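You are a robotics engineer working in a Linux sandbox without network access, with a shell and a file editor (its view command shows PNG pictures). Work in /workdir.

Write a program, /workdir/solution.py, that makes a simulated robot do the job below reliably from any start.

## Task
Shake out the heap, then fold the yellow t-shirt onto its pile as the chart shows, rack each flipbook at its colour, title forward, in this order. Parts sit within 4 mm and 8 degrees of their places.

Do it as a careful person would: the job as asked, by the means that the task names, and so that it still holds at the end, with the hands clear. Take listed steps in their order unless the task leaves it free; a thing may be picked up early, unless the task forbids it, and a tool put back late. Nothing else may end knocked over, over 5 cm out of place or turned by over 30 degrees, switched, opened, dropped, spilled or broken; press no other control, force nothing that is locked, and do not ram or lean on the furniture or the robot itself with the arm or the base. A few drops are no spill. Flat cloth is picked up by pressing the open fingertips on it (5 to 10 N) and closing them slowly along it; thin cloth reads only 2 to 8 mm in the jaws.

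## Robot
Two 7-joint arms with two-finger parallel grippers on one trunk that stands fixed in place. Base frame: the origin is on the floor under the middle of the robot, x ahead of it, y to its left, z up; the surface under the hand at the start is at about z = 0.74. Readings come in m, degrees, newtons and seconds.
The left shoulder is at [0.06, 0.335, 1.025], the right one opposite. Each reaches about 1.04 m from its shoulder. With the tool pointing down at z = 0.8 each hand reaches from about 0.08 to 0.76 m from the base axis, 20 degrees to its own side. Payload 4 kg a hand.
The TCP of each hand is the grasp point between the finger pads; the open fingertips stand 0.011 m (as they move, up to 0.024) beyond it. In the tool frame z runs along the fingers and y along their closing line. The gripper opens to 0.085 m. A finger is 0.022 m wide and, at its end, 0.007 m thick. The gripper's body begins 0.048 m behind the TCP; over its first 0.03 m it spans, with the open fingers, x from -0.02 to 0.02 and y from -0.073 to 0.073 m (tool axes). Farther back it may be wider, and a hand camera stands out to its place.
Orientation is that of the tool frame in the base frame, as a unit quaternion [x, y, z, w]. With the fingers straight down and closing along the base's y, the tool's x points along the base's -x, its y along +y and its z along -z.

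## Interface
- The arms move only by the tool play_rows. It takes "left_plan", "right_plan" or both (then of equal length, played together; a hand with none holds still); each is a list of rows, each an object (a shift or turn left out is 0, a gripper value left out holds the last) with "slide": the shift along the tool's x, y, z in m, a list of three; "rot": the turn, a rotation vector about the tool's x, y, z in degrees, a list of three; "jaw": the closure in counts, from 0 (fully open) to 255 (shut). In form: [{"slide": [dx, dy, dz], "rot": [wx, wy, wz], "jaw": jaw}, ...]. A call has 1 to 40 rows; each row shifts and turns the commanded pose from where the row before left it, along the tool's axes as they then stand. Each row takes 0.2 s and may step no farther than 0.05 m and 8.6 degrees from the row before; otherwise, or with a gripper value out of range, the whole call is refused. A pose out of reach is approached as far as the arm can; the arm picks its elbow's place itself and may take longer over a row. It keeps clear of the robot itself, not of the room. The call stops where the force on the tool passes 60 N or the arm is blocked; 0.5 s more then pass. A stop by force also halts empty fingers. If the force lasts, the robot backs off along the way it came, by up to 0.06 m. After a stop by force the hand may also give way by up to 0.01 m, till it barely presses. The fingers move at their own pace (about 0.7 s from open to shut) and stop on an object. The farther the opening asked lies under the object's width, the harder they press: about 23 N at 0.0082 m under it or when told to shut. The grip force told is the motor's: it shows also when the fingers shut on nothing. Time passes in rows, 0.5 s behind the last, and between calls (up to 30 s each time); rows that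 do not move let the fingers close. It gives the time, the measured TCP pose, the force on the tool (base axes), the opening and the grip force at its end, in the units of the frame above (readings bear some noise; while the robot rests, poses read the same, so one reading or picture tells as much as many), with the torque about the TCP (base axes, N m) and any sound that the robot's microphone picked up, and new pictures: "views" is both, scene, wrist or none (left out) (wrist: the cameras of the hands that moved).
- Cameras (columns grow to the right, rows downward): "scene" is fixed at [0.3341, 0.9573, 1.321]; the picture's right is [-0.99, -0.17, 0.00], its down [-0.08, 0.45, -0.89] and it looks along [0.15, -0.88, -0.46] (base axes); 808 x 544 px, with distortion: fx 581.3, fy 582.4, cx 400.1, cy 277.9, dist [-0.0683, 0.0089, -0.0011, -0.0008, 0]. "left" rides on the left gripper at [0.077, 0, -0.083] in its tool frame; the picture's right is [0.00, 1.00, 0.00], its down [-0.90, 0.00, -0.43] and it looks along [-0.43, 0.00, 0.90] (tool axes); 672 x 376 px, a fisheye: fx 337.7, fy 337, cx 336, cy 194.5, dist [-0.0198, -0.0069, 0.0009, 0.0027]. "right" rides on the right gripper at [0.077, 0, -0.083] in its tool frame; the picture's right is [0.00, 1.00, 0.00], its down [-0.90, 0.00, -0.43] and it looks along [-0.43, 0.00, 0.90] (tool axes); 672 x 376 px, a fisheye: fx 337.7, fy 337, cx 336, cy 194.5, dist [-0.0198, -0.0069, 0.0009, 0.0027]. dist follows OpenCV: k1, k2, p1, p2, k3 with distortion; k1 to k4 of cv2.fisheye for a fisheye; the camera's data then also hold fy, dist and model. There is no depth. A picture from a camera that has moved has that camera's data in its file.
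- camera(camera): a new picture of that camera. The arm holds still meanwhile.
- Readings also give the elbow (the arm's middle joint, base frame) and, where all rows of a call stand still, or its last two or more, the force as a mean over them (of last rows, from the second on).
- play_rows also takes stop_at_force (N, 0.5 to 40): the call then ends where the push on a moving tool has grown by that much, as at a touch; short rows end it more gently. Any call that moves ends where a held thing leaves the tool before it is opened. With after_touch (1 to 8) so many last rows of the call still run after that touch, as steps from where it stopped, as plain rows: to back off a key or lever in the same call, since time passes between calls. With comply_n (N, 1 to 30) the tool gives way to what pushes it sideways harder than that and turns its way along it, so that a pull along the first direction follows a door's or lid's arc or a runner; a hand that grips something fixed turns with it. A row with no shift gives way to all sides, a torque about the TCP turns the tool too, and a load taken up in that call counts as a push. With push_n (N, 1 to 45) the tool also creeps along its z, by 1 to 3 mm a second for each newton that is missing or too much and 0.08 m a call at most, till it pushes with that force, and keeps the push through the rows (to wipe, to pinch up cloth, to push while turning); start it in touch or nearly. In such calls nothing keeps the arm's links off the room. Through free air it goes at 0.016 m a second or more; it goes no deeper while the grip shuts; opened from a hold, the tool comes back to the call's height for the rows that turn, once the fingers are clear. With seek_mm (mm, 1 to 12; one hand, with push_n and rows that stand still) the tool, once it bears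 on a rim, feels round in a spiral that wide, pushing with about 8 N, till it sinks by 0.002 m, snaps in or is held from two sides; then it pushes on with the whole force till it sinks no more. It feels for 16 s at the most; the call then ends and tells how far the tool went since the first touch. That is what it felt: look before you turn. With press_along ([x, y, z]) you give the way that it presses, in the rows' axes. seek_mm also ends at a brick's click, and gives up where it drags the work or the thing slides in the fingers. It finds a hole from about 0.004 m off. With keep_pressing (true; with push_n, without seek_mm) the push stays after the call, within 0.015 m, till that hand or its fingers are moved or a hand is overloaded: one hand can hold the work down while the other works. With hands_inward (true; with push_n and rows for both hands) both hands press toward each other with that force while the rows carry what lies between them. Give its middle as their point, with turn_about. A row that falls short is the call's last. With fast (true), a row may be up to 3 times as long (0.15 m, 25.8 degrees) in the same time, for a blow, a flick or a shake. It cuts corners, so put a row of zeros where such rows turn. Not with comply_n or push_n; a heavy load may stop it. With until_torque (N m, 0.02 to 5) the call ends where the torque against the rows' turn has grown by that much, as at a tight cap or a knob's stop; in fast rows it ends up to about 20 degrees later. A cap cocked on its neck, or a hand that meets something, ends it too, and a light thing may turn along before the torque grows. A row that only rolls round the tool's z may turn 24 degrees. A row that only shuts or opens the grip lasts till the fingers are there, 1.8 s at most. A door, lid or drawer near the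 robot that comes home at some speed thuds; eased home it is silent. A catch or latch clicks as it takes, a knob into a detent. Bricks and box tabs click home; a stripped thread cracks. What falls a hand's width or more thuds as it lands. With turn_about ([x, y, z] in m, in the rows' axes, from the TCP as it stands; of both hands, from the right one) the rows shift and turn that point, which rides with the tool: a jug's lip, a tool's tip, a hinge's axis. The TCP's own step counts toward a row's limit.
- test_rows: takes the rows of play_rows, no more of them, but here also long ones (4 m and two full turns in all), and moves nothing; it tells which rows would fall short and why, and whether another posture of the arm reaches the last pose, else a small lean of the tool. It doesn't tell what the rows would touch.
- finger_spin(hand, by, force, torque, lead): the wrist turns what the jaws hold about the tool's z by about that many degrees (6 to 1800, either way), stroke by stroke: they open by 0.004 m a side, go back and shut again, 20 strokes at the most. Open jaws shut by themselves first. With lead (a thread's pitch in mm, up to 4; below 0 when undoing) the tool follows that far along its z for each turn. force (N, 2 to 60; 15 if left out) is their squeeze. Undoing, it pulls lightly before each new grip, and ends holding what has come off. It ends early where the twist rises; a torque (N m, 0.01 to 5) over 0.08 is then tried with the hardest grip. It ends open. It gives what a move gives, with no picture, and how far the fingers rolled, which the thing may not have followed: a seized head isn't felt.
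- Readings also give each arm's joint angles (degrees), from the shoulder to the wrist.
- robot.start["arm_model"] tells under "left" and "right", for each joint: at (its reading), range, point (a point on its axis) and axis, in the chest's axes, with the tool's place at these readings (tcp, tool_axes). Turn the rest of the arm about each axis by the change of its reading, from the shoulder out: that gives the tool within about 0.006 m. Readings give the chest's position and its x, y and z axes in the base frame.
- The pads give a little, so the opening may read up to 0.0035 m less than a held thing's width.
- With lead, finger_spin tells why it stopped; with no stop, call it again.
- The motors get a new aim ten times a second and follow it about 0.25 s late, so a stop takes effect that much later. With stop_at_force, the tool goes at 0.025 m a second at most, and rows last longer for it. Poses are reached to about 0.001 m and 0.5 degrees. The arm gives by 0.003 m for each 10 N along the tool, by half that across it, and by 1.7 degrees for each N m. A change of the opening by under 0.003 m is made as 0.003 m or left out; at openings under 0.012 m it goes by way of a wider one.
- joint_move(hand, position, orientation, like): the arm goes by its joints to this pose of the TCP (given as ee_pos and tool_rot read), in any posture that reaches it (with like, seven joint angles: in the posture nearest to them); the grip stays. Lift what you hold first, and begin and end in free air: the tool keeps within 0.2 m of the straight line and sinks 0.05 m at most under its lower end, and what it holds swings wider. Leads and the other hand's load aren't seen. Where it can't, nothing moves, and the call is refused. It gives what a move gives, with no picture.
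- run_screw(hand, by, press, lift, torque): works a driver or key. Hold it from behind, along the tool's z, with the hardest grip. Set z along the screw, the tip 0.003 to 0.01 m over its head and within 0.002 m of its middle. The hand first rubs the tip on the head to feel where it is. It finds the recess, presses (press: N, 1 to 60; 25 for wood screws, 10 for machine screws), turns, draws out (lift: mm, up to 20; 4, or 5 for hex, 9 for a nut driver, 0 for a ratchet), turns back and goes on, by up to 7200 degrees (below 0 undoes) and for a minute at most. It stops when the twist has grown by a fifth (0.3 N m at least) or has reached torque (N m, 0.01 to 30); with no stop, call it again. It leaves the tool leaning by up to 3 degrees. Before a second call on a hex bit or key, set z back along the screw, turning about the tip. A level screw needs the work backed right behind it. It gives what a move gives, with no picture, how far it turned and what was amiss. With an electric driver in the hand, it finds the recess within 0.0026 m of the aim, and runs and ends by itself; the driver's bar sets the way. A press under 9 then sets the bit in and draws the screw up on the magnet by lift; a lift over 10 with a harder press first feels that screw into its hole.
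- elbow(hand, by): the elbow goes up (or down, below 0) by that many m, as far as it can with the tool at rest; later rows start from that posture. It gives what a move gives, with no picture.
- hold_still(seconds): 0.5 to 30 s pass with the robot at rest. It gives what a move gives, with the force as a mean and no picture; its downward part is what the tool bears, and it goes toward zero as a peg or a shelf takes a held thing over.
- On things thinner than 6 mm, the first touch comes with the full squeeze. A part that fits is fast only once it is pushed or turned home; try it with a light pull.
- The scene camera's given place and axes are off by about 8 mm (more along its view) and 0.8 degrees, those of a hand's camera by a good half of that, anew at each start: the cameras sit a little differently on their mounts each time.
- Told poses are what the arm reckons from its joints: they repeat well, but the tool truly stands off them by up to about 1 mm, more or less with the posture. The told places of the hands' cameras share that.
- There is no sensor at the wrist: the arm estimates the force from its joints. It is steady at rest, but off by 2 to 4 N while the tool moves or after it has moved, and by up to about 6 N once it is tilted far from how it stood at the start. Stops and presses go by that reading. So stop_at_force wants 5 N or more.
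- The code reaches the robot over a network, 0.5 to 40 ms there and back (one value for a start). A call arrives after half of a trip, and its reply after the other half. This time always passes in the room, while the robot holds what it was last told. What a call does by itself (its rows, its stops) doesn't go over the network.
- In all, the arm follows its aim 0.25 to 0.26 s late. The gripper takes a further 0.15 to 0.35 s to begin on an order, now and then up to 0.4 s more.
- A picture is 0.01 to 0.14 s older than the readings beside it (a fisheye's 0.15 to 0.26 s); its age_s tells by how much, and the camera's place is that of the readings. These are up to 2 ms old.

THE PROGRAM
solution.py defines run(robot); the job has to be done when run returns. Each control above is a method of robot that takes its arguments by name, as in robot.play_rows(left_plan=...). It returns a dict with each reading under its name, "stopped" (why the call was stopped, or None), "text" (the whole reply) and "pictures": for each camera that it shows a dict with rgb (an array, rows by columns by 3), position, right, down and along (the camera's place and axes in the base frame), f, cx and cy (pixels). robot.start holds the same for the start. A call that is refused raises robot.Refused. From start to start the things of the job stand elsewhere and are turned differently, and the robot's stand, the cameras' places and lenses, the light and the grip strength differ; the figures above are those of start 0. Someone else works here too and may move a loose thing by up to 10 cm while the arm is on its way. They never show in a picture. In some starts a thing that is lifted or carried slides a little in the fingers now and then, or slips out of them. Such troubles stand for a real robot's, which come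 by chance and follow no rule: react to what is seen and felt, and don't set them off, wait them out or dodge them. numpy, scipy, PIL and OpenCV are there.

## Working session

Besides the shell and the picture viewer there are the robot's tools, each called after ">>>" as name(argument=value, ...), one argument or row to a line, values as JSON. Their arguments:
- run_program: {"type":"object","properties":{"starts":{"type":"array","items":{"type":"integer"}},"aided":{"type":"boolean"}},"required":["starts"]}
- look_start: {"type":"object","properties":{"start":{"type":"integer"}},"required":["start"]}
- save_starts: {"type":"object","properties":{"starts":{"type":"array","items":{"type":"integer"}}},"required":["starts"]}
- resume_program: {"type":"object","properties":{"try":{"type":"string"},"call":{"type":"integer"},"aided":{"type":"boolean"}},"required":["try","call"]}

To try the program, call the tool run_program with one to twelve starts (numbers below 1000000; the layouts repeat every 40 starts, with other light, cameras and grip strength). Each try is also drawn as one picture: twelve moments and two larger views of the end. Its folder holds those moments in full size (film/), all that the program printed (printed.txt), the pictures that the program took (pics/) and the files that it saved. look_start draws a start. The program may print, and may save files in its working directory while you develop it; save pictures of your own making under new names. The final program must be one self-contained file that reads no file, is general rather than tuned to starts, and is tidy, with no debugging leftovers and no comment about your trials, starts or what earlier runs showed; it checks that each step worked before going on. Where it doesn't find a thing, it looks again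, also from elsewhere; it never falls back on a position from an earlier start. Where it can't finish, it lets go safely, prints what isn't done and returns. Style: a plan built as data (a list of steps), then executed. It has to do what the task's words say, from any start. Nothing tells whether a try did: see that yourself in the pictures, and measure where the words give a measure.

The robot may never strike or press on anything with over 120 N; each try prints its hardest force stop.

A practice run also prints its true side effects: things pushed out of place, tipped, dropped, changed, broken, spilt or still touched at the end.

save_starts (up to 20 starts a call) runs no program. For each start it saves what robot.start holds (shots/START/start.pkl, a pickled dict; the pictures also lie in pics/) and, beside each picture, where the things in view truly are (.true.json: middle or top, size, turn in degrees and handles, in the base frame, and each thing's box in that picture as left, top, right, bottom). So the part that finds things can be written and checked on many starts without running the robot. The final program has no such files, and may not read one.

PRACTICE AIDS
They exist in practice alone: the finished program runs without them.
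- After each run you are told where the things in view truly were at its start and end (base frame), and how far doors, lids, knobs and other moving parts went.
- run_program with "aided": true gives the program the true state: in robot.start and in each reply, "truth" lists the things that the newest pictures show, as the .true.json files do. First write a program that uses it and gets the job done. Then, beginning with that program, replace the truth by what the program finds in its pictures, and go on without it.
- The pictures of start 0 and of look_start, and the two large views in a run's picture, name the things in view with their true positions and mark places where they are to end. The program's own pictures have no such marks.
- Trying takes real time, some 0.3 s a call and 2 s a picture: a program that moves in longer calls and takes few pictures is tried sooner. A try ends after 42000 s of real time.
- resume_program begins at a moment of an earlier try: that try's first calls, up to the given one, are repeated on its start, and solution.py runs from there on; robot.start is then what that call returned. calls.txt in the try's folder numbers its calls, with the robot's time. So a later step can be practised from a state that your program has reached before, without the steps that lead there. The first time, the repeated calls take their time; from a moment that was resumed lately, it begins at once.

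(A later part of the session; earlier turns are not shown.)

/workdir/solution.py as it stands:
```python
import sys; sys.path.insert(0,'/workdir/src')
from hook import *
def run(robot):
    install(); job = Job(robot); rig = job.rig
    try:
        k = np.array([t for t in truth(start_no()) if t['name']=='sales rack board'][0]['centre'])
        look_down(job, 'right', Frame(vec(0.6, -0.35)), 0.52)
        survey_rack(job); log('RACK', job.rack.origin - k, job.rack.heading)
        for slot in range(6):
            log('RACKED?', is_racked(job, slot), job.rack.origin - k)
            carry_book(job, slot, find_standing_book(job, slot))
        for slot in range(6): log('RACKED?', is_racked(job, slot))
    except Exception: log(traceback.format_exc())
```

```bash
cd /workdir; cat src/parts/00_head.py src/parts/10_geometry.py src/parts/20_view.py
```

```text
"""Shake out, fold and stack the t-shirt, then rack the flipbooks by colour."""
import itertools
from collections import Counter, namedtuple
from functools import partial

import cv2
import numpy as np
from scipy import ndimage
from scipy.optimize import least_squares, linear_sum_assignment
from scipy.spatial.transform import Rotation

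HANDS = ("left", "right")
SIDE = {"left": 1, "right": -1}
OTHER = {"left": "right", "right": "left"}
UP = np.array([0.0, 0.0, 1.0])
TABLE = 0.74

# The robot. Tool axes: z along the fingers, y along their closing line, camera on the +x side.
SHOULDER = {hand: np.array([0.06, 0.335 * SIDE[hand], 1.025]) for hand in HANDS}
UPPER_ARM, FOREARM, WRIST_TO_TCP = 0.4208, 0.3143, 0.3095
ARM_FOLDED, ARM_SPAN, WRIST_BEND = 0.275, 0.70, 106.0
FINGER_TIP = 0.022
CAMERA_PLACE = np.array([0.077, 0.0, -0.083])
CAMERA_AXES = np.array([[0, 1, 0], [-0.9034, 0, -0.4288], [-0.4288, 0, 0.9034]]).T
FINGER_IN_PICTURE = np.array([(35, 380), (75, 295), (130, 280), (185, 228), (238, 228), (240, 310), (205, 380)])
OPEN, SHUT = 0, 255

# The shirt, lying flat and as the chart folds it, and its pile.
SHIRT_LONG, BODY_HALF, CUFF_SPAN = 0.425, 0.153, 0.445
FOLDED_LONG, FOLDED_HALF = 0.224, 0.091
PILE_TOP = TABLE + 0.051

# The rack, in a frame between the dots of its middle tier: (ahead, left, height) of each colour dot.
BOARD_TOP = TABLE + 0.009
DOTS = np.array([(0.044 * (tier - 1), 0.038 * side, BOARD_TOP + 0.009 + 0.02 * tier)
                 for tier in range(3) for side in (1, -1)])
DOT_RADIUS, DOT_TO_POCKET, POCKET_DEPTH = 0.0062, 0.0208, 0.016
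BOOK_THICK, BOOK_WIDE, BOOK_TALL = 0.012, 0.056, 0.104


class Trouble(Exception):
    """A step did not work out."""
# ---------------------------------------------------------------- geometry

def vec(*values):
    return np.array(values, float)


def unit(v):
    return np.asarray(v, float) / np.linalg.norm(v)


def at_height(point, z):
    return vec(point[0], point[1], z)


def turn(axis, degrees):
    i, j = {"x": (1, 2), "y": (2, 0), "z": (0, 1)}[axis]
    matrix, angle = np.eye(3), np.radians(degrees)
    matrix[i, i] = matrix[j, j] = np.cos(angle)
    matrix[j, i], matrix[i, j] = np.sin(angle), -np.sin(angle)
    return matrix


def heading_of(v):
    return float(np.degrees(np.arctan2(v[1], v[0])))


def towards(heading):
    return turn("z", heading)[:, 0]


def wrap(degrees):
    return (degrees + 180.0) % 360.0 - 180.0


class Frame:
    """An upright frame: `ahead` runs along its heading, `left` across it."""

    def __init__(self, origin, heading=0.0):
        self.origin, self.heading = at_height(origin, 0.0), float(heading)
        self.axes = turn("z", heading)

    def point(self, ahead, left=0.0, z=TABLE):
        return self.origin + np.stack(np.broadcast_arrays(ahead, left, z), -1) @ self.axes.T

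    def local(self, points):
        return (np.asarray(points)[..., :2] - self.origin[:2]) @ self.axes[:2, :2]

    def moved(self, ahead, left=0.0, by=0.0):
        return Frame(self.point(ahead, left), self.heading + by)


def facing(heading, lean=0.0, roll=0.0):
    """Fingers down, tilted by `lean` toward `heading` and by `roll` to its left; the camera leads."""
    return turn("z", heading) @ turn("x", roll) @ turn("y", -lean) @ np.diag([1.0, -1.0, -1.0])


def tilted(axes, heading, by):
    """The same tool with its fingers swung further toward `heading`."""
    return turn("z", heading) @ turn("y", -by) @ turn("z", -heading) @ axes


def bearing(hand, point):
    return heading_of(point - SHOULDER[hand])


def stretch(hand, place, axes):
    """How far the wrist is from the shoulder at this tool pose."""
    return np.linalg.norm(place - WRIST_TO_TCP * axes[:, 2] - SHOULDER[hand])


def tips_at(point, axes, clear=0.0):
    """The tool pose that puts the lowest edge of the fingertips `clear` above a point."""
    return point - FINGER_TIP * axes[:, 2] + (0.011 * abs(axes[2, 0]) + clear) * UP, axes


def lean_for(hand, points, heading, least=0.0):
    """The smallest lean toward `heading` with which the fingertips reach all the points."""
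    for lean in np.arange(least, 70.0):
        if all(stretch(hand, *tips_at(point, facing(heading, lean))) < ARM_SPAN for point in points):
            return lean
    return 70.0


def sight(hand, place, target, heading=0.0):
    """The tool pose whose camera looks at `target` from `place`, or from as near it as the arm gets."""
    place = np.array(place, float)
    for _ in range(80):
        along = unit(target - place)
        right = unit(np.cross(along, towards(heading)))
        axes = np.array([right, np.cross(along, right), along]).T @ CAMERA_AXES.T
        tcp = place - axes @ CAMERA_PLACE
        span = stretch(hand, tcp, axes)
        if ARM_FOLDED < span < ARM_SPAN:
            break
        place += 0.01 * towards(bearing(hand, place)) * (1 if span <= ARM_FOLDED else -1)
    return tcp, axes


def elbow_up(hand, place, axes):
    """The joint angles that give a tool pose with the elbow on top."""
    wrist = place - WRIST_TO_TCP * axes[:, 2] - SHOULDER[hand]
    span = np.linalg.norm(wrist)

    def corner(a, b, opposite):
        return np.degrees(np.arccos(np.clip((a * a + b * b - opposite ** 2) / (2 * a * b), -1, 1)))

    swing = heading_of(wrist)
    shoulder = np.degrees(np.arccos(wrist[2] / span)) - corner(UPPER_ARM, span, FOREARM)
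    elbow = 180.0 - corner(UPPER_ARM, FOREARM, span)
    wrist_turn = (turn("z", swing) @ turn("y", shoulder + elbow)).T @ axes @ turn("z", 180)
    roll = heading_of(wrist_turn[:, 2])
    roll = roll if abs(roll) < 100 else wrap(roll + 180)
    rest = turn("z", -roll) @ wrist_turn
    pitch, spin = heading_of(rest[[2, 0], 2]), heading_of(rest[1, [1, 0]])
    side = SIDE[hand]
    return [float(angle) for angle in (-side * swing, shoulder, 0, elbow, side * roll, pitch, side * spin)]


def within_reach(hand, point, axes, give=0.0):
    """The pose with the fingertips at a point, tilted from `axes` no more than the arm needs.

    With `give`, the point may come that much nearer to the shoulder."""
    heading = bearing(hand, point)
    for nearer in np.arange(0.0, give + 0.001, 0.02):
        for by in sorted(range(-40, 86, 2), key=abs):
            pose = tips_at(point - nearer * towards(heading), tilted(axes, heading, by))
            downward = -pose[1][2, 2]
            span = ARM_SPAN + (0.02 if downward < 0.35 else 0.0)
            if downward > 0.05 and ARM_FOLDED < stretch(hand, *pose) < span:
                if abs(elbow_up(hand, *pose)[5]) < WRIST_BEND:
                    return pose
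    raise Trouble(f"the {hand} hand cannot reach {np.round(point, 2)}")
# ---------------------------------------------------------------- pictures

class View:
    """A hand camera's picture. `mount` is that camera's shift and turn from its told place."""

    def __init__(self, picture, mount):
        self.rgb = np.asarray(picture["rgb"])
        self.mount = mount
        self.told_place = np.array(picture["position"], float)
        self.told_axes = np.array([picture["right"], picture["down"], picture["along"]], float).T
        self.focal = vec(picture["f"], picture["fy"])
        self.middle = vec(picture["cx"], picture["cy"])
        self.lens = np.append(np.asarray(picture["dist"], float)[::-1], 1.0)
        self.free = np.ones(self.rgb.shape[:2], np.uint8)
        mirrored = FINGER_IN_PICTURE * (-1, 1) + (self.rgb.shape[1], 0)
        cv2.fillPoly(self.free, [FINGER_IN_PICTURE, mirrored], 0)

    @property
    def place(self):
        return self.told_place + self.told_axes @ self.mount[:3]

    @property
    def axes(self):
        return self.told_axes @ Rotation.from_rotvec(self.mount[3:]).as_matrix()

    def pixels(self, points):
        seen = (points - self.place) @ self.axes
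        radius = np.linalg.norm(seen[..., :2], axis=-1, keepdims=True) + 1e-9
        angle = np.arctan2(radius, seen[..., 2:])
        bent = angle * np.polyval(self.lens, np.minimum(angle, 1.4) ** 2)
        return self.middle + self.focal * seen[..., :2] * bent / radius

    def rays(self, pixels):
        flat = (np.asarray(pixels, float) - self.middle) / self.focal
        bent = np.linalg.norm(flat, axis=-1, keepdims=True) + 1e-9
        angle = bent
        for _ in range(4):
            angle = bent / np.polyval(self.lens, angle ** 2)
        return np.concatenate([flat / bent * np.sin(angle), np.cos(angle)], -1) @ self.axes.T

    def hide(self, frame, ahead, left, top):
        """Leave out the part of the picture that a box on the table takes up."""
        steps = np.linspace(-1, 1, 5)
        box = frame.point(ahead * steps[:, None, None], left * steps[None, :, None], vec(TABLE, top))
        corners = np.clip(self.pixels(box).reshape(-1, 2), -2000, 2000).astype(np.int32)
        cv2.fillConvexPoly(self.free, cv2.convexHull(corners), 0)

    def sample(self, points):
        """The colours at a grid of points, and which of them are in the picture, clear of the fingers."""
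        where = self.pixels(points).astype(np.float32)
        colours = cv2.remap(self.rgb.astype(np.float32), where, None, cv2.INTER_LINEAR)
        return colours, cv2.remap(self.free, where, None, cv2.INTER_NEAREST) > 0


class Patch:
    """A level grid of points about a frame's origin: rows run ahead, columns to the left."""

    def __init__(self, frame, ahead, left, z, pitch):
        self.frame, self.z, self.pitch = frame, z, pitch
        self.ahead = pitch * np.arange(-round(ahead / pitch), round(ahead / pitch) + 1)
        self.left = pitch * np.arange(-round(left / pitch), round(left / pitch) + 1)
        self.points = frame.point(self.ahead[:, None], self.left[None, :], z)

    def point(self, row, column):
        return self.frame.point(self.ahead[0] + self.pitch * row, self.left[0] + self.pitch * column, self.z)


def calibrate(views):
    """Fit the views' common mount so that the rays to features which two of them show meet."""
    mount, sift, matcher = views[0].mount, cv2.SIFT_create(contrastThreshold=0.015), cv2.BFMatcher()
    features = [sift.detectAndCompute(cv2.cvtColor(view.rgb, cv2.COLOR_RGB2GRAY), view.free) for view in views]
    pairs = []
    for i, j in itertools.combinations(range(len(views)), 2):
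        (spots_i, marks_i), (spots_j, marks_j) = features[i], features[j]
        if min(len(spots_i), len(spots_j)) < 2:
            continue
        good = [a for a, b in matcher.knnMatch(marks_i, marks_j, k=2) if a.distance < 0.75 * b.distance]
        if good:
            pairs.append((views[i], np.array([spots_i[m.queryIdx].pt for m in good]),
                          views[j], np.array([spots_j[m.trainIdx].pt for m in good])))
    expected = np.repeat([0.003, 0.005], 3)

    def misses(scaled):
        mount[:] = scaled * expected
        found = [scaled]
        for a, pixels_a, b, pixels_b in pairs:
            base = unit(b.place - a.place)
            normal_a, normal_b = np.cross(base, a.rays(pixels_a)), np.cross(base, b.rays(pixels_b))
            spread = np.sqrt(np.sum(normal_a ** 2 + normal_b ** 2, 1))
            found.append(a.focal[0] * np.cross(normal_a, normal_b) @ base / spread)
        return np.concatenate(found)

    scaled = np.zeros(6)
    for tolerance in (3.0, 1.0, 0.5):
        scaled = least_squares(misses, scaled, loss="cauchy", f_scale=tolerance).x
    agreeing = int(np.sum(np.abs(misses(scaled)[6:]) < 1.0))
    if agreeing < 40:
        mount[:] = 0.0
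    return agreeing >= 40
```

```bash
cd /workdir; cat src/parts/30_rig.py src/parts/40_findrack.py; cat src/hook.py; cat src/build.py
```

```text
# ---------------------------------------------------------------- arms

class Rig:
    """The robot's controls in terms of base-frame poses: a pose is (place, axes)."""

    def __init__(self, robot):
        self.robot = robot
        self.state = dict(robot.start)
        self.mounts = {hand: np.zeros(6) for hand in HANDS}
        self.aims = {}

    def call(self, control, **arguments):
        try:
            reply = getattr(self.robot, control)(**arguments)
        except self.robot.Refused as refusal:
            raise Trouble(f"{control} was refused: {refusal}") from refusal
        self.state.update(reply)
        return reply

    def pose(self, hand):
        return vec(*self.state[hand + "_ee_pos"]), Rotation.from_quat(self.state[hand + "_tool_rot"]).as_matrix()

    def opening(self, hand):
        return self.state[hand + "_opening"]

    def force(self, hand):
        return vec(*self.state[hand + "_ft_force"])

    def commanded(self, hand):
        """Where rows start from: an arm that presses on something stands short of its aim."""
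        if hand in self.aims and np.linalg.norm(self.force(hand)) > 3.5:
            return self.aims[hand]
        return self.pose(hand)

    def follow(self, ways, step=0.045, twist=8.0, slack=0.016, **options):
        """Lead the hands together through their ways, lists of (place, axes) or (place, axes, jaw).

        Returns why a touch stopped them, if `stop_at_force` is given and one did."""
        here = {hand: self.commanded(hand) for hand in ways}
        plans = {hand: [] for hand in ways}
        for goals in zip(*ways.values()):
            legs = {hand: (goal[0] - here[hand][0], Rotation.from_matrix(here[hand][1].T @ goal[1]).as_rotvec())
                    for hand, goal in zip(ways, goals)}
            count = max(1, *(int(np.ceil(max(np.linalg.norm(shift) / step, np.degrees(np.linalg.norm(spin)) / twist)))
                             for shift, spin in legs.values()))
            for hand, goal in zip(ways, goals):
                shift, spin = legs[hand]
                for k in range(count):
                    axes = here[hand][1] @ Rotation.from_rotvec(spin * k / count).as_matrix()
                    row = {"slide": (axes.T @ shift / count).tolist(), "rot": np.degrees(spin / count).tolist()}
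                    plans[hand].append({**row, "jaw": int(goal[2])} if len(goal) > 2 else row)
                here[hand] = goal[:2]
        stopped = None
        for first in range(0, len(next(iter(plans.values()))), 40):
            rows = {hand + "_plan": plan[first:first + 40] for hand, plan in plans.items()}
            stopped = self.call("play_rows", **rows, **options).get("stopped")
            if stopped:
                break
        missed = [hand for hand in ways if np.linalg.norm(self.pose(hand)[0] - here[hand][0]) > slack]
        if not (stopped or missed):
            self.aims.update(here)
            return None
        for hand in ways:
            self.aims.pop(hand, None)
        if stopped and "stop_at_force" in options and "left the tool" not in stopped:
            return stopped
        raise Trouble(stopped or f"the {missed[0]} hand fell short of its place")

    def move(self, goals, **options):
        return self.follow({hand: [goal] for hand, goal in goals.items()}, **options)

    def dash(self, ways):
        self.follow(ways, step=0.14, twist=20.0, slack=0.025, fast=True)

    def shifted(self, hand, shift):
        place, axes = self.pose(hand)
        return place + shift, axes

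    def tips(self, hand):
        place, axes = self.pose(hand)
        return place + FINGER_TIP * axes[:, 2]

    def travel(self, hand, place, axes):
        """Go through free air by the joints, which also sets the elbow back on top."""
        self.aims.pop(hand, None)
        try:
            self.call("joint_move", hand=hand, position=place.tolist(), like=elbow_up(hand, place, axes),
                      orientation=Rotation.from_matrix(axes).as_quat().tolist())
        except Trouble:
            self.move({hand: (place, axes)})
        if np.linalg.norm(self.pose(hand)[0] - place) > 0.012:
            raise Trouble(f"the {hand} hand did not get to its place")

    def jaws(self, closures):
        self.call("play_rows", **{hand + "_plan": [{"jaw": int(jaw)}] for hand, jaw in closures.items()})

    def look(self, hand):
        return View(self.call("camera", camera=hand)["pictures"][hand], self.mounts[hand])

    def settle(self):
        self.call("hold_still", seconds=0.5)
# ---------------------------------------------------------------- finding the rack and the books

def shades(colours):
    """Colours as brightness (at half weight) and two opponent tints, all logarithmic."""
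    red, green, blue = np.moveaxis(np.log(np.asarray(colours, np.float32) + 16.0), -1, 0)
    return np.stack([(red + green + blue) / 6.0, red - green, (red + green) / 2.0 - blue], -1)


def disc(radius):
    span = np.arange(-int(radius) - 1, int(radius) + 2)
    return np.clip(radius + 0.5 - np.hypot(span[:, None], span[None, :]), 0, 1).astype(np.float32)


def dot_contrast(view, patch):
    """How much a dot-sized disc at each point differs from the plain wood to both sides of it."""
    colours, seen = view.sample(patch.points)
    kernel = disc(DOT_RADIUS / patch.pitch)
    mean = cv2.filter2D(shades(colours), -1, kernel / kernel.sum())
    gap = round(2.6 * DOT_RADIUS / patch.pitch)
    before, after = np.roll(mean, gap, 1), np.roll(mean, -gap, 1)
    contrast = np.linalg.norm(mean - (before + after) / 2, axis=-1) - np.linalg.norm(before - after, axis=-1)
    wooden = np.minimum(before[..., 2], after[..., 2]) > 0.05
    return np.maximum(contrast, 0.0) * (seen & wooden)


def spot_rack(view):
    """The rack's frame, roughly, from its pattern of six dots; None if the view does not show it."""
    best, pitch = (0.0, None), 0.002
    for heading in range(-30, 31, 5):
        frame = Frame(view.place, heading)
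        patches = [Patch(frame, 0.36, 0.6, z, pitch) for z in DOTS[::2, 2]]
        maps = [ndimage.maximum_filter(dot_contrast(view, patch), 3) for patch in patches]
        scores = np.sort([np.roll(maps[i // 2], -np.round(dot[:2] / pitch).astype(int), (0, 1))
                          for i, dot in enumerate(DOTS)], 0)
        score = scores[:3].mean(0) * (scores[0] > 0.02)
        if score.max() > best[0]:
            cell = np.unravel_index(score.argmax(), score.shape)
            best = (score.max(), Frame(patches[0].point(*cell), heading))
    return best[1] if best[0] > 0.15 else None


def measure_rack(view, rack):
    """The rack's exact frame and its dots' colours (None where one is hidden), or None."""
    places, colours = {}, [None] * len(DOTS)
    for i, dot in enumerate(DOTS):
        patch = Patch(rack.moved(*dot[:2]), 0.014, 0.032, dot[2], 0.0004)
        near = np.hypot(patch.ahead[:, None], patch.left[None, :]) < 0.009
        contrast = dot_contrast(view, patch) * near
        if contrast.max() < 0.12:
            continue
        row, column = np.unravel_index(contrast.argmax(), contrast.shape)
        patch = Patch(Frame(patch.point(row, column), rack.heading), 0.0085, 0.012, dot[2], 0.0004)
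        sample = view.sample(patch.points)[0]
        radius = np.hypot(patch.ahead[:, None], patch.left[None, :])
        colour, wood = np.median(sample[radius < 0.003], 0), np.median(sample[:, [0, -1]], (0, 1))
        inside = (sample - wood) @ (colour - wood) > 0.5 * np.sum((colour - wood) ** 2)
        inside = ndimage.binary_opening(inside & (radius < 0.0085), disc(10) > 0.5)
        if 0.7 < inside.sum() * patch.pitch ** 2 / (np.pi * DOT_RADIUS ** 2) < 1.3:
            places[i], colours[i] = patch.point(*ndimage.center_of_mass(inside))[:2], colour
    if len(places) < 4:
        return None
    model, found = DOTS[list(places)], np.array(list(places.values()))

    def misses(pose):
        return (Frame(pose, pose[2]).point(*model.T)[:, :2] - found).ravel()

    fit = least_squares(misses, [*rack.origin[:2], rack.heading], loss="cauchy", f_scale=0.0007,
                        x_scale=[0.001, 0.001, 1.0])
    return (Frame(fit.x, fit.x[2]), colours) if np.median(np.abs(fit.fun)) < 0.0015 else None


def book_face_score(view, patch, colour):
    """How well an even, sharply bounded face of a book's colour and cross-section fits at each point."""
    sample, seen = view.sample(patch.points)
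    shade = shades(sample)
    thick, wide = round(BOOK_THICK / patch.pitch / 2), round(BOOK_WIDE / patch.pitch / 2)
    rim = round(0.002 / patch.pitch)
    inner = (2 * (wide - rim) + 1, 2 * (thick - rim) + 1)
    mean = cv2.blur(shade, inner)
    unevenness = np.sum(cv2.blur(shade ** 2, inner) - mean ** 2, -1)
    edges = []
    for axis, half, strip in ((0, thick, (inner[0], rim | 1)), (1, wide, (rim | 1, inner[1]))):
        band = cv2.blur(shade, strip)
        step = np.linalg.norm(np.roll(band, rim, axis) - np.roll(band, -rim, axis), axis=-1)
        edges += [np.log(np.roll(step, side * half, axis) + 0.02) for side in (1, -1)]
    mismatch = np.sum((mean - shades(colour)) ** 2, -1) / 0.45 ** 2
    visible = cv2.blur(seen.astype(np.float32), inner) > 0.5
    return np.exp(np.mean(edges, 0) - mismatch) / (1.0 + unevenness / 0.08 ** 2) * visible


def find_book(view, around, reach, colour, top):
    """The frame of the top face, at height `top`, of the upright book of this colour; or None."""
    found = around
    for span, pitch, turns in ((reach, 0.001, range(-12, 13, 4)), ((0.002, 0.002), 0.0004, np.arange(-3, 3.1, 0.75))):
        fits = []
        for by in turns:
            patch = Patch(found.moved(0, 0, by), span[0] + 0.012, span[1] + 0.034, top, pitch)
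            within = (np.abs(patch.ahead[:, None]) <= span[0]) & (np.abs(patch.left[None, :]) <= span[1])
            score = book_face_score(view, patch, colour) * within
            cell = np.unravel_index(score.argmax(), score.shape)
            fits.append((score[cell], Frame(patch.point(*cell), patch.frame.heading)))
        best, found = max(fits, key=lambda fit: fit[0])
    return found if best > 0.13 else None
"""dev logging around main"""
import sys, os, time, builtins, json, pickle, traceback
sys.path.insert(0, '/workdir/src')
import numpy as np, cv2
np.set_printoptions(precision=4, suppress=True, linewidth=200)
import main
from main import *
_log = None
def log(*a):
    global _log
    if _log is None: _log = open('log.txt', 'a')
    builtins.print(*a, file=_log, flush=True)
def start_no(): return int(os.getcwd().split('start')[-1].split('_')[0])
def run_no(): return int(os.path.basename(os.getcwd()).split('_')[0])
N = [0]
def install():
    main.print = log
    inner = main.Rig.call
    def call(self, control, **kw):
        t = time.time(); f = sys._getframe(1); names = []
        while f and len(names) < 5:
            if f.f_code.co_filename.endswith(('main.py', 'solution.py')): names.append(f.f_code.co_name)
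            f = f.f_back
        try: out = inner(self, control, **kw)
        except main.Trouble as e:
            log('   REFUSED', control, '<'.join(names), str(e)[:300]); raise
        N[0] += 1
        extra = {k: v for k, v in out.items() if not k.startswith(('left_', 'right_', 'chest', 'left j', 'right j')) and k not in ('text', 'truth', 'pictures', 'time', 'stopped', 'taken')}
        log(N[0], control, kw.get('camera', ''), '<'.join(names), 't %.1f' % self.state['time'], 'real %.0f' % (time.time() - t), out.get('stopped') or '', extra or '')
        for h in main.HANDS:
            if h + '_plan' in kw or kw.get('hand') == h:
                log('      ', h[0], self.pose(h)[0], 'F', self.state[h + '_ft_force'], 'op', self.state[h + '_opening'], self.state[h + '_gripper_force'], 'q', np.round(self.state[h + '_joint angles']).astype(int).tolist())
        if control == 'camera':
            for t_ in out.get('truth') or []:
                if t_['name'] == 'yellow t-shirt': log('       TRUTH', {k: v for k, v in t_.items() if k not in ('name', 'box')})
        return out
    main.Rig.call = call
def load(path, mount=None):
    d = json.load(open(path[:-4] + '.json')); d['rgb'] = cv2.imread(path)[:, :, ::-1].copy()
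    return main.View(d, np.zeros(6) if mount is None else mount)
def truth(s):
    T = []
    for c in ('scene', 'left', 'right'):
        try: d = json.load(open(f'/workdir/shots/{s % 40}/pics/000_{c}.true.json'))
        except OSError: continue
        T += [t for t in d['things'] if not any(u['centre'] == t['centre'] for u in T)]
    return T
def show(path, ims, cols, flip=True):
    ims = [np.clip(i * (255 if i.dtype == bool else 1), 0, 255).astype(np.uint8) for i in ims]
    if flip: ims = [i[::-1, ::-1] for i in ims]
    import cam; cam.save(path, [np.ascontiguousarray(i) for i in ims], cols)
import glob
open('/workdir/src/main.py','w').write('\n\n'.join(open(f).read() for f in sorted(glob.glob('/workdir/src/parts/*.py'))))
```

```bash
cd /workdir; cat src/parts/50_findshirt.py src/parts/60_survey.py
```

```text
# ---------------------------------------------------------------- finding the shirt and the pile

class Shape:
    """The outline of a piece of yellow cloth, seen from above."""

    def __init__(self, patch, mask, views=()):
        self.patch, self.mask, self.views = patch, mask, views
        contours = cv2.findContours(mask.astype(np.uint8), cv2.RETR_EXTERNAL, cv2.CHAIN_APPROX_NONE)[0]
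        columns, rows = max(contours, key=len)[:, 0].T
        self.outline = patch.point(rows, columns)
        self.inside = patch.points[mask]
        self.centre = self.inside.mean(0)
        self.area = mask.sum() * patch.pitch ** 2

    def side_edge(self, frame, ahead, side, band=0.01):
        """How far the cloth reaches to one side of the frame's axis, that far along it."""
        local = frame.local(self.outline)
        across = side * local[np.abs(local[:, 0] - ahead) < band, 1]
        return across.max() if len(across) else 0.0

    def end_edge(self, frame, left, end, band=0.01):
        """How far along the frame's axis the cloth's far (+1) or near (-1) end lies."""
        local = frame.local(self.outline)
        along = end * local[np.abs(local[:, 1] - left) < band, 0]
        return end * along.max() if len(along) else 0.0

    def straightened(self, frame, stations):
        """The frame moved onto the line midway between the cloth's sides at these stations."""
        middles = [(self.side_edge(frame, at, 1, 0.004) - self.side_edge(frame, at, -1, 0.004)) / 2 for at in stations]
        slope, offset = np.polyfit(stations, middles, 1)
        return frame.moved(0.0, offset, np.degrees(np.arctan(slope)))

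    def farthest(self, point):
        return self.outline[np.linalg.norm((self.outline - point)[:, :2], axis=1).argmax()]

    def inset(self, tip, by):
        """A point that far into the cloth from a tip of its outline."""
        near = self.inside[np.linalg.norm((self.inside - tip)[:, :2], axis=1) < 0.05]
        return at_height(tip + by * unit(at_height(near.mean(0) - tip, 0.0)), TABLE)


def tint_of(colours):
    red, green, blue = np.moveaxis(colours + 4.0, -1, 0)
    return np.log(np.sqrt(red * green) / blue)


def yellow_shapes(views, patch):
    """The pieces of cloth that the views agree on, largest first."""
    shown, denied = np.zeros((2, *patch.points.shape[:2]), bool)
    for view in views:
        colours, seen = view.sample(patch.points)
        tint, light = tint_of(cv2.GaussianBlur(colours, (0, 0), 0.7)), colours.sum(-1)
        seen &= light > 70
        plain = seen & (tint < 0.7)
        if plain.any():
            wood = np.median(tint[plain & (light >= np.percentile(light[plain], 60))])
            yellow = tint > wood + 0.38
            shown |= seen & yellow
            denied |= seen & ~yellow
    labels, count = ndimage.label(ndimage.binary_opening(shown & ~denied, np.ones((3, 3))))
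    masks = [ndimage.binary_fill_holes(labels == label) for label in range(1, count + 1)
             if np.sum(labels == label) * patch.pitch ** 2 > 0.011]
    return sorted((Shape(patch, mask, views) for mask in masks), key=lambda shape: -shape.area)


def on_grey(shape):
    """The share of a shape's surroundings that is grey board."""
    ring = ndimage.binary_dilation(shape.mask, iterations=7) & ~ndimage.binary_dilation(shape.mask, iterations=2)
    colours, seen = shape.views[0].sample(shape.patch.points)
    grey = (tint_of(colours) < 0.15) & (colours.sum(-1) < 560)
    return np.sum(grey & ring & seen) / max(1, np.sum(ring & seen))


def box_of(shape, heading):
    """The frame, length and width of the smallest rectangle round a shape, turned near `heading`."""
    boxes = []
    for by in np.arange(-30, 30.1, 0.5):
        frame = Frame(shape.centre, heading + by)
        local = frame.local(shape.outline)
        low, high = local.min(0), local.max(0)
        boxes.append((frame.moved(*(low + high) / 2), *(high - low)))
    return min(boxes, key=lambda box: box[1] * box[2])


def find_hem(shape, heading):
    """The frame in the middle of the hem, pointing out of the shirt, if the hem end lies flat and free."""
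    fits = []
    for by in range(-50, 51, 2):
        frame = Frame(shape.centre, heading + by)
        ahead, left = frame.local(shape.outline).T
        front = np.median(ahead[ahead > ahead.max() - 0.025])
        end = ahead > front - 0.09
        middle, half = (left[end].max() + left[end].min()) / 2, np.ptp(left[end]) / 2
        miss = np.minimum(np.abs(ahead[end] - front), np.abs(np.abs(left[end] - middle) - BODY_HALF))
        fits.append((np.sqrt(np.mean(miss ** 2)) + 0.3 * abs(half - BODY_HALF), frame.moved(front, middle)))
    miss, hem = min(fits, key=lambda fit: fit[0])
    print("hem miss", miss)
    return hem if miss < 0.013 else None


def shows_print(shape, frame):
    """Whether the drawing on the shirt's front shows, given the frame at its collar."""
    patch = Patch(frame.moved(0.165), 0.06, 0.055, shape.patch.z, 0.001)
    shares = []
    for view in shape.views:
        colours, seen = view.sample(patch.points)
        light = cv2.GaussianBlur(colours[..., :2].sum(-1), (0, 0), 0.8)
        lines = light < 0.86 * cv2.morphologyEx(light, cv2.MORPH_CLOSE, np.ones((7, 7), np.uint8))
        shares.append(np.sum(lines & seen) / max(1, seen.sum()))
    print("print share", shares)
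    return max(shares) > 0.03


def flat_frame(shape, hem):
    """The frame from the collar toward the hem, if the whole body lies flat and both sleeves are out."""
    frame = shape.straightened(hem.moved(-SHIRT_LONG), np.linspace(0.25, 0.39, 8))
    collar = np.mean([shape.end_edge(frame, side * 0.05, -1, 0.02) for side in (1, -1)])
    frame = frame.moved(collar)
    length = shape.end_edge(frame, 0.0, 1, 0.1)
    shoulders = [shape.end_edge(frame, side * 0.11, -1) for side in (1, -1)]
    sleeves = [shape.side_edge(frame, 0.13, side, 0.04) for side in (1, -1)]
    waist = [shape.side_edge(frame, at, side) for at in (0.25, 0.32) for side in (1, -1)]
    print("flat?", length, np.round(shoulders, 3), np.round(sleeves, 3), np.round(waist, 3), frame.origin, frame.heading)
    whole = abs(length - SHIRT_LONG) < 0.022 and max(shoulders) < 0.06 and min(sleeves) > BODY_HALF - 0.012
    return frame if whole and np.ptp(waist) < 0.025 else None
# ---------------------------------------------------------------- survey

class Job:
    """The robot and what has been found out about the work."""

    def __init__(self, robot):
        self.rig = Rig(robot)
        self.rack = self.colours = self.pile = None
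        self.work = None        # frame of the free table, where the collar is to lie
        self.shirt = None       # frame of the spread shirt, from its collar toward its hem
        self.last_seen = None   # where to look for the shirt first
        self.edges = {}         # how far each folded side lies from the shirt's middle
        self.holding = set()    # the hands that have cloth in them


def nearer_hand(point):
    return min(HANDS, key=lambda hand: np.linalg.norm(point - SHOULDER[hand]))


def look_down(job, hand, frame, height):
    target = frame.point(0.0)
    job.rig.travel(hand, *sight(hand, target + height * UP, target, frame.heading))
    job.rig.settle()
    return job.rig.look(hand)


def calibrate_over(job, hand, target, overview):
    """Picture a spot from several sides and fit the camera's mount to those pictures."""
    views = [overview]
    for ahead, left, height, heading in ((0, 0.11, 0.28, -70), (0.03, 0.06, 0.25, -30), (0, 0, 0.32, 0),
                                         (0.06, -0.05, 0.25, 30), (0, -0.11, 0.28, 70)):
        job.rig.travel(hand, *sight(hand, target + vec(ahead, left, height), target, heading))
        job.rig.settle()
        views.append(job.rig.look(hand))
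    calibrate(views)
    print(hand, "mount", job.rig.mounts[hand])


def overviews(job, hand):
    """Pictures from high above one place after another on a hand's side of the table."""
    for ahead, aside in ((0.53, 0.31), (0.5, 0.6), (0.5, 0.02), (0.75, 0.3), (0.36, 0.3)):
        yield look_down(job, hand, Frame(vec(ahead, SIDE[hand] * aside)), 0.52)


def survey_rack(job):
    for view in overviews(job, "left"):
        rough = spot_rack(view)
        if rough:
            calibrate_over(job, "left", rough.point(-0.05, 0, TABLE + 0.05), view)
            measured = measure_rack(look_down(job, "left", rough.moved(-0.03), 0.34), spot_rack(view) or rough)
            if measured and all(colour is not None for colour in measured[1]):
                job.rack, job.colours = measured
                return
    raise Trouble("the rack is not to be seen")


def look_at_pile(job, around, z):
    view = look_down(job, "right", around.moved(-0.025), 0.4)
    shapes = yellow_shapes([view], Patch(around, 0.17, 0.16, z, 0.001))
    return min(shapes, key=lambda shape: np.linalg.norm(around.local(shape.centre)), default=None)


def survey_pile(job):
    for view in overviews(job, "right"):
        shapes = yellow_shapes([view], Patch(Frame(view.place), 0.4, 0.65, PILE_TOP - 0.015, 0.002))
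        rough = max(shapes, key=on_grey, default=None)
        if rough is None or on_grey(rough) < 0.4:
            continue
        calibrate_over(job, "right", rough.centre + vec(0.04, 0, 0), view)
        pile = Frame(rough.centre)
        for _ in range(2):
            shape = look_at_pile(job, pile, PILE_TOP - 0.012)
            pile, length, width = box_of(shape, 0.0) if shape else (pile, 0.0, 0.0)
        print("pile", pile.origin, pile.heading, length, width)
        if abs(length - FOLDED_LONG) < 0.04 and abs(width - 2 * FOLDED_HALF) < 0.04:
            job.pile = pile
            job.last_seen = next((other.centre for other in shapes if other is not rough), pile.point(0.3))
            job.work = work_frame(job)
            return
    raise Trouble("the pile is not to be seen")


def work_frame(job):
    """The free table between pile and rack: midway, but with room for a hand beside the books."""
    gap = -job.rack.local(job.pile.origin)[1]
    return job.rack.moved(-0.236, -np.clip(gap / 2 - 0.005, 0.328, 0.36))


def park(job, hand):
    """Take a hand out to its own side of the work, unless it is there already."""
    place = job.rig.pose(hand)[0]
    if SIDE[hand] * job.work.local(place)[1] < 0.3 or place[2] < TABLE + 0.2:
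        spot = job.work.point(0.22, SIDE[hand] * 0.38, TABLE + 0.3)
        job.rig.travel(hand, *within_reach(hand, spot, facing(0, 15), give=0.2))


def hide_furniture(job, view):
    view.hide(job.pile, 0.13, 0.108, PILE_TOP)
    view.hide(job.rack.moved(-0.076), 0.165, 0.08, BOARD_TOP + BOOK_TALL)
    return view


def observe(job, focus, offsets=(0.0,), height=0.5, z=TABLE + 0.008):
    """The shirt's shape from above `focus`, or None; several sideways offsets see round the fingers."""
    eye = nearer_hand(focus)
    park(job, OTHER[eye])
    views = []
    for left in offsets:
        views.append(hide_furniture(job, look_down(job, eye, Frame(focus).moved(-0.02, left), height)))
    shapes = yellow_shapes(views, Patch(Frame(focus), 0.36, 0.42, z, 0.002))
    return shapes[0] if shapes else None


def find_shirt(job):
    """The shirt's shape, wherever it lies."""
    foci = [job.last_seen] + [job.work.point(*spot) for spot in ((0.2, 0), (0.45, -0.35), (0.45, 0.1), (0.2, 0.45))]
    for focus in foci:
        for _ in range(3):
            shape = observe(job, focus, (0.11, -0.11), z=TABLE + 0.004)
            if shape is None:
                break
            job.last_seen = shape.centre
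            if np.linalg.norm((shape.centre - focus)[:2]) < 0.11:
                return shape
            focus = shape.centre
    raise Trouble("the shirt is not to be seen")
```

```bash
cd /workdir; cat src/parts/62_cloth.py src/parts/64_spread.py
```

```text
# ---------------------------------------------------------------- handling cloth

HOVER = 0.15
PINCH_JAW = 175


def has_cloth(job, hand):
    return 0.0008 < job.rig.opening(hand) < 0.025


def check_hold(job):
    for hand in job.holding:
        if not has_cloth(job, hand):
            raise Trouble(f"the {hand} hand lost the shirt")


def press_and_pinch(job, hand, point, axes, jaw):
    """Press the open fingertips on the cloth, shut them, and shut them home just above the table."""
    rig = job.rig
    rig.follow({hand: [(*tips_at(point, axes, clear), jaw) for clear in (0.03, 0.004)]})
    rig.call("play_rows", **{hand + "_plan": [{"jaw": jaw}] * 2 + [{"jaw": SHUT}]}, push_n=7,
             press_along=(axes.T @ -UP).tolist())
    rig.aims.pop(hand, None)
    rig.move({hand: rig.shifted(hand, 0.02 * UP)})
    rig.jaws({hand: SHUT})


def pinch(job, grips, jaw=PINCH_JAW, clear=None):
    """Pinch the cloth up at {hand: (point, axes)}: by feel, or with the fingertips `clear` of the table."""
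    rig = job.rig
    hovers = {hand: within_reach(hand, point + HOVER * UP, axes, give=0.06) for hand, (point, axes) in grips.items()}
    for hand in sorted(HANDS, key=lambda hand: abs(job.work.local(rig.pose(hand)[0])[1])):
        if hand in grips:
            rig.travel(hand, *hovers[hand])
        elif hand not in job.holding:
            park(job, hand)
    if clear is not None:
        rig.follow({hand: [(*tips_at(point, axes, above), jaw) for above in (0.05, clear + 0.01, clear)]
                    for hand, (point, axes) in grips.items()})
        rig.jaws({hand: SHUT for hand in grips})
    for hand, (point, axes) in grips.items():
        for width in (min(jaw, 150), 120):
            if clear is None and width > 120 or not has_cloth(job, hand):
                press_and_pinch(job, hand, point, axes, width)
        job.holding.add(hand)
    check_hold(job)


def carry(job, ways, quick=False):
    """Lead the holding hands along their ways and check that the cloth came along."""
    if quick:
        job.rig.dash(ways)
    else:
        job.rig.follow(ways, twist=8.4)
    check_hold(job)


def release(job, away=None, jaw=165):
    """Open the holding hands and draw them up, each first a little along its own way `away`."""
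    rig, hands = job.rig, sorted(job.holding)
    job.holding = set()
    rig.jaws({hand: jaw for hand in hands})
    ways = {}
    for hand in hands:
        aside = away[hand] if away else np.zeros(3)
        rise = max(0.03, TABLE + HOVER + 0.02 - rig.tips(hand)[2])
        top = within_reach(hand, rig.tips(hand) + aside + rise * UP, rig.pose(hand)[1], give=0.1)
        ways[hand] = [rig.shifted(hand, aside + 0.02 * UP), top, (*top, OPEN)]
    rig.follow(ways, step=0.07, twist=16.0, slack=0.03, fast=True)


def abreast(job, stations, toe=0.0):
    """Ways for both hands side by side in the work frame, through (ahead, half their distance, height, lean)."""
    return {hand: [within_reach(hand, job.work.point(ahead, SIDE[hand] * half, TABLE + height),
                                facing(job.work.heading - SIDE[hand] * toe, lean))
                   for ahead, half, height, lean in stations] for hand in HANDS}


def shake(job, stroke, times):
    """Jerk what the hands hold up and down."""
    ways = {}
    for hand in job.holding:
        high = within_reach(hand, job.rig.tips(hand) + stroke * UP, job.rig.pose(hand)[1], give=0.06)
        ways[hand] = ([high] * 2 + [job.rig.pose(hand)] * 2) * times
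    carry(job, ways, quick=True)


def grip_toward(hand, point, inward, least=12):
    """A grip whose fingers lean into the cloth as far as the arm's own direction allows."""
    heading = bearing(hand, point)
    heading += np.clip(wrap(heading_of(inward) - heading), -20, 20) * (abs(wrap(heading_of(inward) - heading)) < 90)
    return point, facing(heading, lean_for(hand, [point], heading, least))


def let_go(job):
    """After a trouble: lay down what cloth is held, open the hands and lift them clear."""
    rig = job.rig
    try:
        held = [hand for hand in job.holding if has_cloth(job, hand)]
        if held and max(rig.tips(hand)[2] for hand in held) > TABLE + 0.13:
            middle = np.mean([rig.tips(hand) for hand in job.holding], 0)
            spots = (job.work.point(0.36, 0, max(middle[2], TABLE + 0.3)), job.work.point(0.1, 0, TABLE + 0.07))
            rig.follow({hand: [within_reach(hand, spot + 0.7 * (rig.tips(hand) - middle), facing(0, 20), give=0.1)
                               for spot in spots] for hand in job.holding}, slack=0.05)
            job.last_seen = job.work.point(0.22)
    except Trouble as trouble:
        print(f"The shirt could not be laid down gently: {trouble}")
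    job.holding = set()
    for hand in HANDS:
        try:
            if rig.tips(hand)[2] < TABLE + HOVER + 0.03:
                rig.jaws({hand: max(OPEN, int(228 - 2700 * (rig.opening(hand) + 0.012)))})
                top = within_reach(hand, at_height(rig.tips(hand), TABLE + 0.2), rig.pose(hand)[1], give=0.1)
                rig.move({hand: top}, slack=0.05)
            rig.jaws({hand: OPEN})
        except Trouble as trouble:
            print(f"The {hand} hand could not be drawn back: {trouble}")
# ---------------------------------------------------------------- shaking out and spreading

def heap_tip(shape):
    """A loose end of a bunched shirt: where its long axis comes out toward the left hand."""
    offsets = (shape.inside - shape.centre)[:, :2]
    axis = np.linalg.eigh(np.cov(offsets.T))[1][:, 1]
    axis *= np.sign(axis @ vec(-1.0, 1.0))
    local = Frame(shape.centre, heading_of(axis)).local(shape.outline)
    if shape.area > 0.045 or np.ptp(local[:, 0]) > 0.3:
        return shape.inset(shape.outline[local[:, 0].argmax()], 0.022)
    rim = shape.outline[(np.abs(local[:, 1]) < 0.012) & (local[:, 0] > 0)]
    return at_height(rim.mean(0) - 0.012 * unit(rim.mean(0) - shape.centre), TABLE)


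def hang_and_lay(job, half):
    """Shake the shirt between both hands and lay it down toward the robot; returns where they let go."""
    rig = job.rig
    lift = {hand: [within_reach(hand, rig.tips(hand) + 0.11 * UP, rig.pose(hand)[1], give=0.04)] for hand in HANDS}
    hang = abreast(job, [(0.37, half, 0.4, 30)], toe=10)
    lay = abreast(job, [(0.42, half, 0.31, 30), (0.16, half - 0.02, 0.08, 15), (0.085, min(half, 0.18), 0.025, 10)], toe=10)
    carry(job, {hand: lift[hand] + hang[hand] for hand in HANDS})
    shake(job, 0.09, 2)
    carry(job, lay)
    ends = {hand: at_height(rig.tips(hand), TABLE) for hand in HANDS}
    release(job, jaw=140)
    job.last_seen = job.work.point(0.23)
    return ends


def shake_out(job, shape, point):
    """Shake the shirt by one point, drag it out long, and take its far tip in the other hand."""
    rig, work = job.rig, job.work

    def aloft(ahead, left, height, lean):
        spot = work.point(ahead, left, TABLE + height)
        return within_reach("right", spot, facing(bearing("right", spot), lean), give=0.2)

    grip = grip_toward("right", point, shape.centre - point, 15)
    lift = [within_reach("right", point + 0.25 * UP, grip[1], give=0.1), aloft(0.33, -0.05, 0.52, 50)]
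    drag = [aloft(0.33, 0.16, 0.48, 45), aloft(0.37, -0.2, 0.09, 15), aloft(0.37, -0.3, 0.045, 15)]
    park(job, "left")
    pinch(job, {"right": grip})
    carry(job, {"right": lift})
    shake(job, 0.11, 2)
    carry(job, {"right": drag})
    job.last_seen = work.point(0.35, -0.08)
    rig.move({"left": sight("left", work.point(0.32, 0.12, TABLE + 0.42), work.point(0.34, 0.05))},
             step=0.07, twist=14.0, fast=True)
    view = hide_furniture(job, rig.look("left"))
    shapes = yellow_shapes([view], Patch(work.moved(0.35, -0.03), 0.25, 0.33, TABLE + 0.004, 0.002))
    if not shapes:
        raise Trouble("the dragged shirt is not to be seen")
    tip = shapes[0].inset(shapes[0].farthest(rig.tips("right")), 0.024)
    pinch(job, {"left": (tip, facing(bearing("left", tip), lean_for("left", [tip], bearing("left", tip), 10)))})
    return hang_and_lay(job, np.linalg.norm(rig.tips("left") - rig.tips("right")) / 2 + 0.004)


def regrip_cuffs(job, shape, ends):
    """Swap one grip for the free tip on its side, so that the shirt hangs by both cuffs."""
    tip = shape.outline[job.work.local(shape.outline)[:, 0].argmax()]
    hand = "left" if job.work.local(tip)[1] > job.work.local(shape.centre)[1] else "right"
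    kept = shape.inside[np.linalg.norm((shape.inside - ends[OTHER[hand]])[:, :2], axis=1).argmin()]
    tip = shape.farthest(kept) if np.linalg.norm(shape.farthest(kept) - tip) < 0.1 else tip
    points = {hand: shape.inset(tip, 0.024), OTHER[hand]: shape.inset(kept, 0.006)}
    pinch(job, {hand: grip_toward(hand, point, shape.centre - point) for hand, point in points.items()})
    return hang_and_lay(job, min(np.linalg.norm(points["left"] - points["right"]) + 0.004, CUFF_SPAN) / 2)


def lay_by_hem(job, shape, hem):
    """Lift the shirt by its hem corners, shake it and lay it down away from the robot."""
    grips = {}
    for hand in HANDS:
        local = hem.local(shape.outline)
        ahead, left = local[(local[:, 0] + SIDE[hand] * local[:, 1] - 9 * (local[:, 0] < -0.07)).argmax()]
        point = hem.point(ahead - 0.02, left - SIDE[hand] * 0.02)
        heading = (hem.heading + bearing(hand, point)) / 2
        grips[hand] = point, facing(heading, lean_for(hand, [point], heading, 15))
    half = np.linalg.norm(grips["left"][0] - grips["right"][0]) / 2 + 0.003
    start = np.mean([job.work.local(point)[0] for point, _ in grips.values()])
    lift = abreast(job, [(start - 0.05, half, 0.12, 15), (0.17, half, 0.46, 15)])
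    lay = abreast(job, [(0.0, half, 0.42, 5), (0.32, half, 0.07, 20), (0.415, half, 0.006, 20)])
    pinch(job, grips, clear=0.0015)
    carry(job, lift)
    shake(job, 0.06, 1)
    carry(job, lay)
    release(job)
    job.last_seen = job.work.point(0.2)


def spread_shirt(job):
    """Look, and take the next step toward a shirt that lies flat, face down, with its collar near."""
    ends, hem_lays = None, 0
    for _ in range(10):
        shape = find_shirt(job)
        hem = find_hem(shape, job.work.heading)
        flat = flat_frame(shape, hem) if hem else None
        if flat and shows_print(shape, flat):
            cuff = shape.outline[flat.local(shape.outline)[:, 1].argmax()]
            ends, hem_lays = shake_out(job, shape, shape.inset(cuff, 0.018)), 0
        elif flat and abs(flat.heading - job.work.heading) < 8 and abs(job.work.local(flat.point(0.13))[1]) < 0.022:
            job.shirt, job.edges = flat, {}
            job.sleeves = {side: shape.side_edge(flat, 0.13, side, 0.008) for side in (1, -1)}
            return
        elif hem and hem_lays < 3:
            lay_by_hem(job, shape, hem)
            ends, hem_lays = None, hem_lays + 1
        elif ends:
            regrip_cuffs(job, shape, ends)
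            ends = None
        else:
            ends, hem_lays = shake_out(job, shape, heap_tip(shape)), 0
    raise Trouble("the shirt would not lie flat")
```

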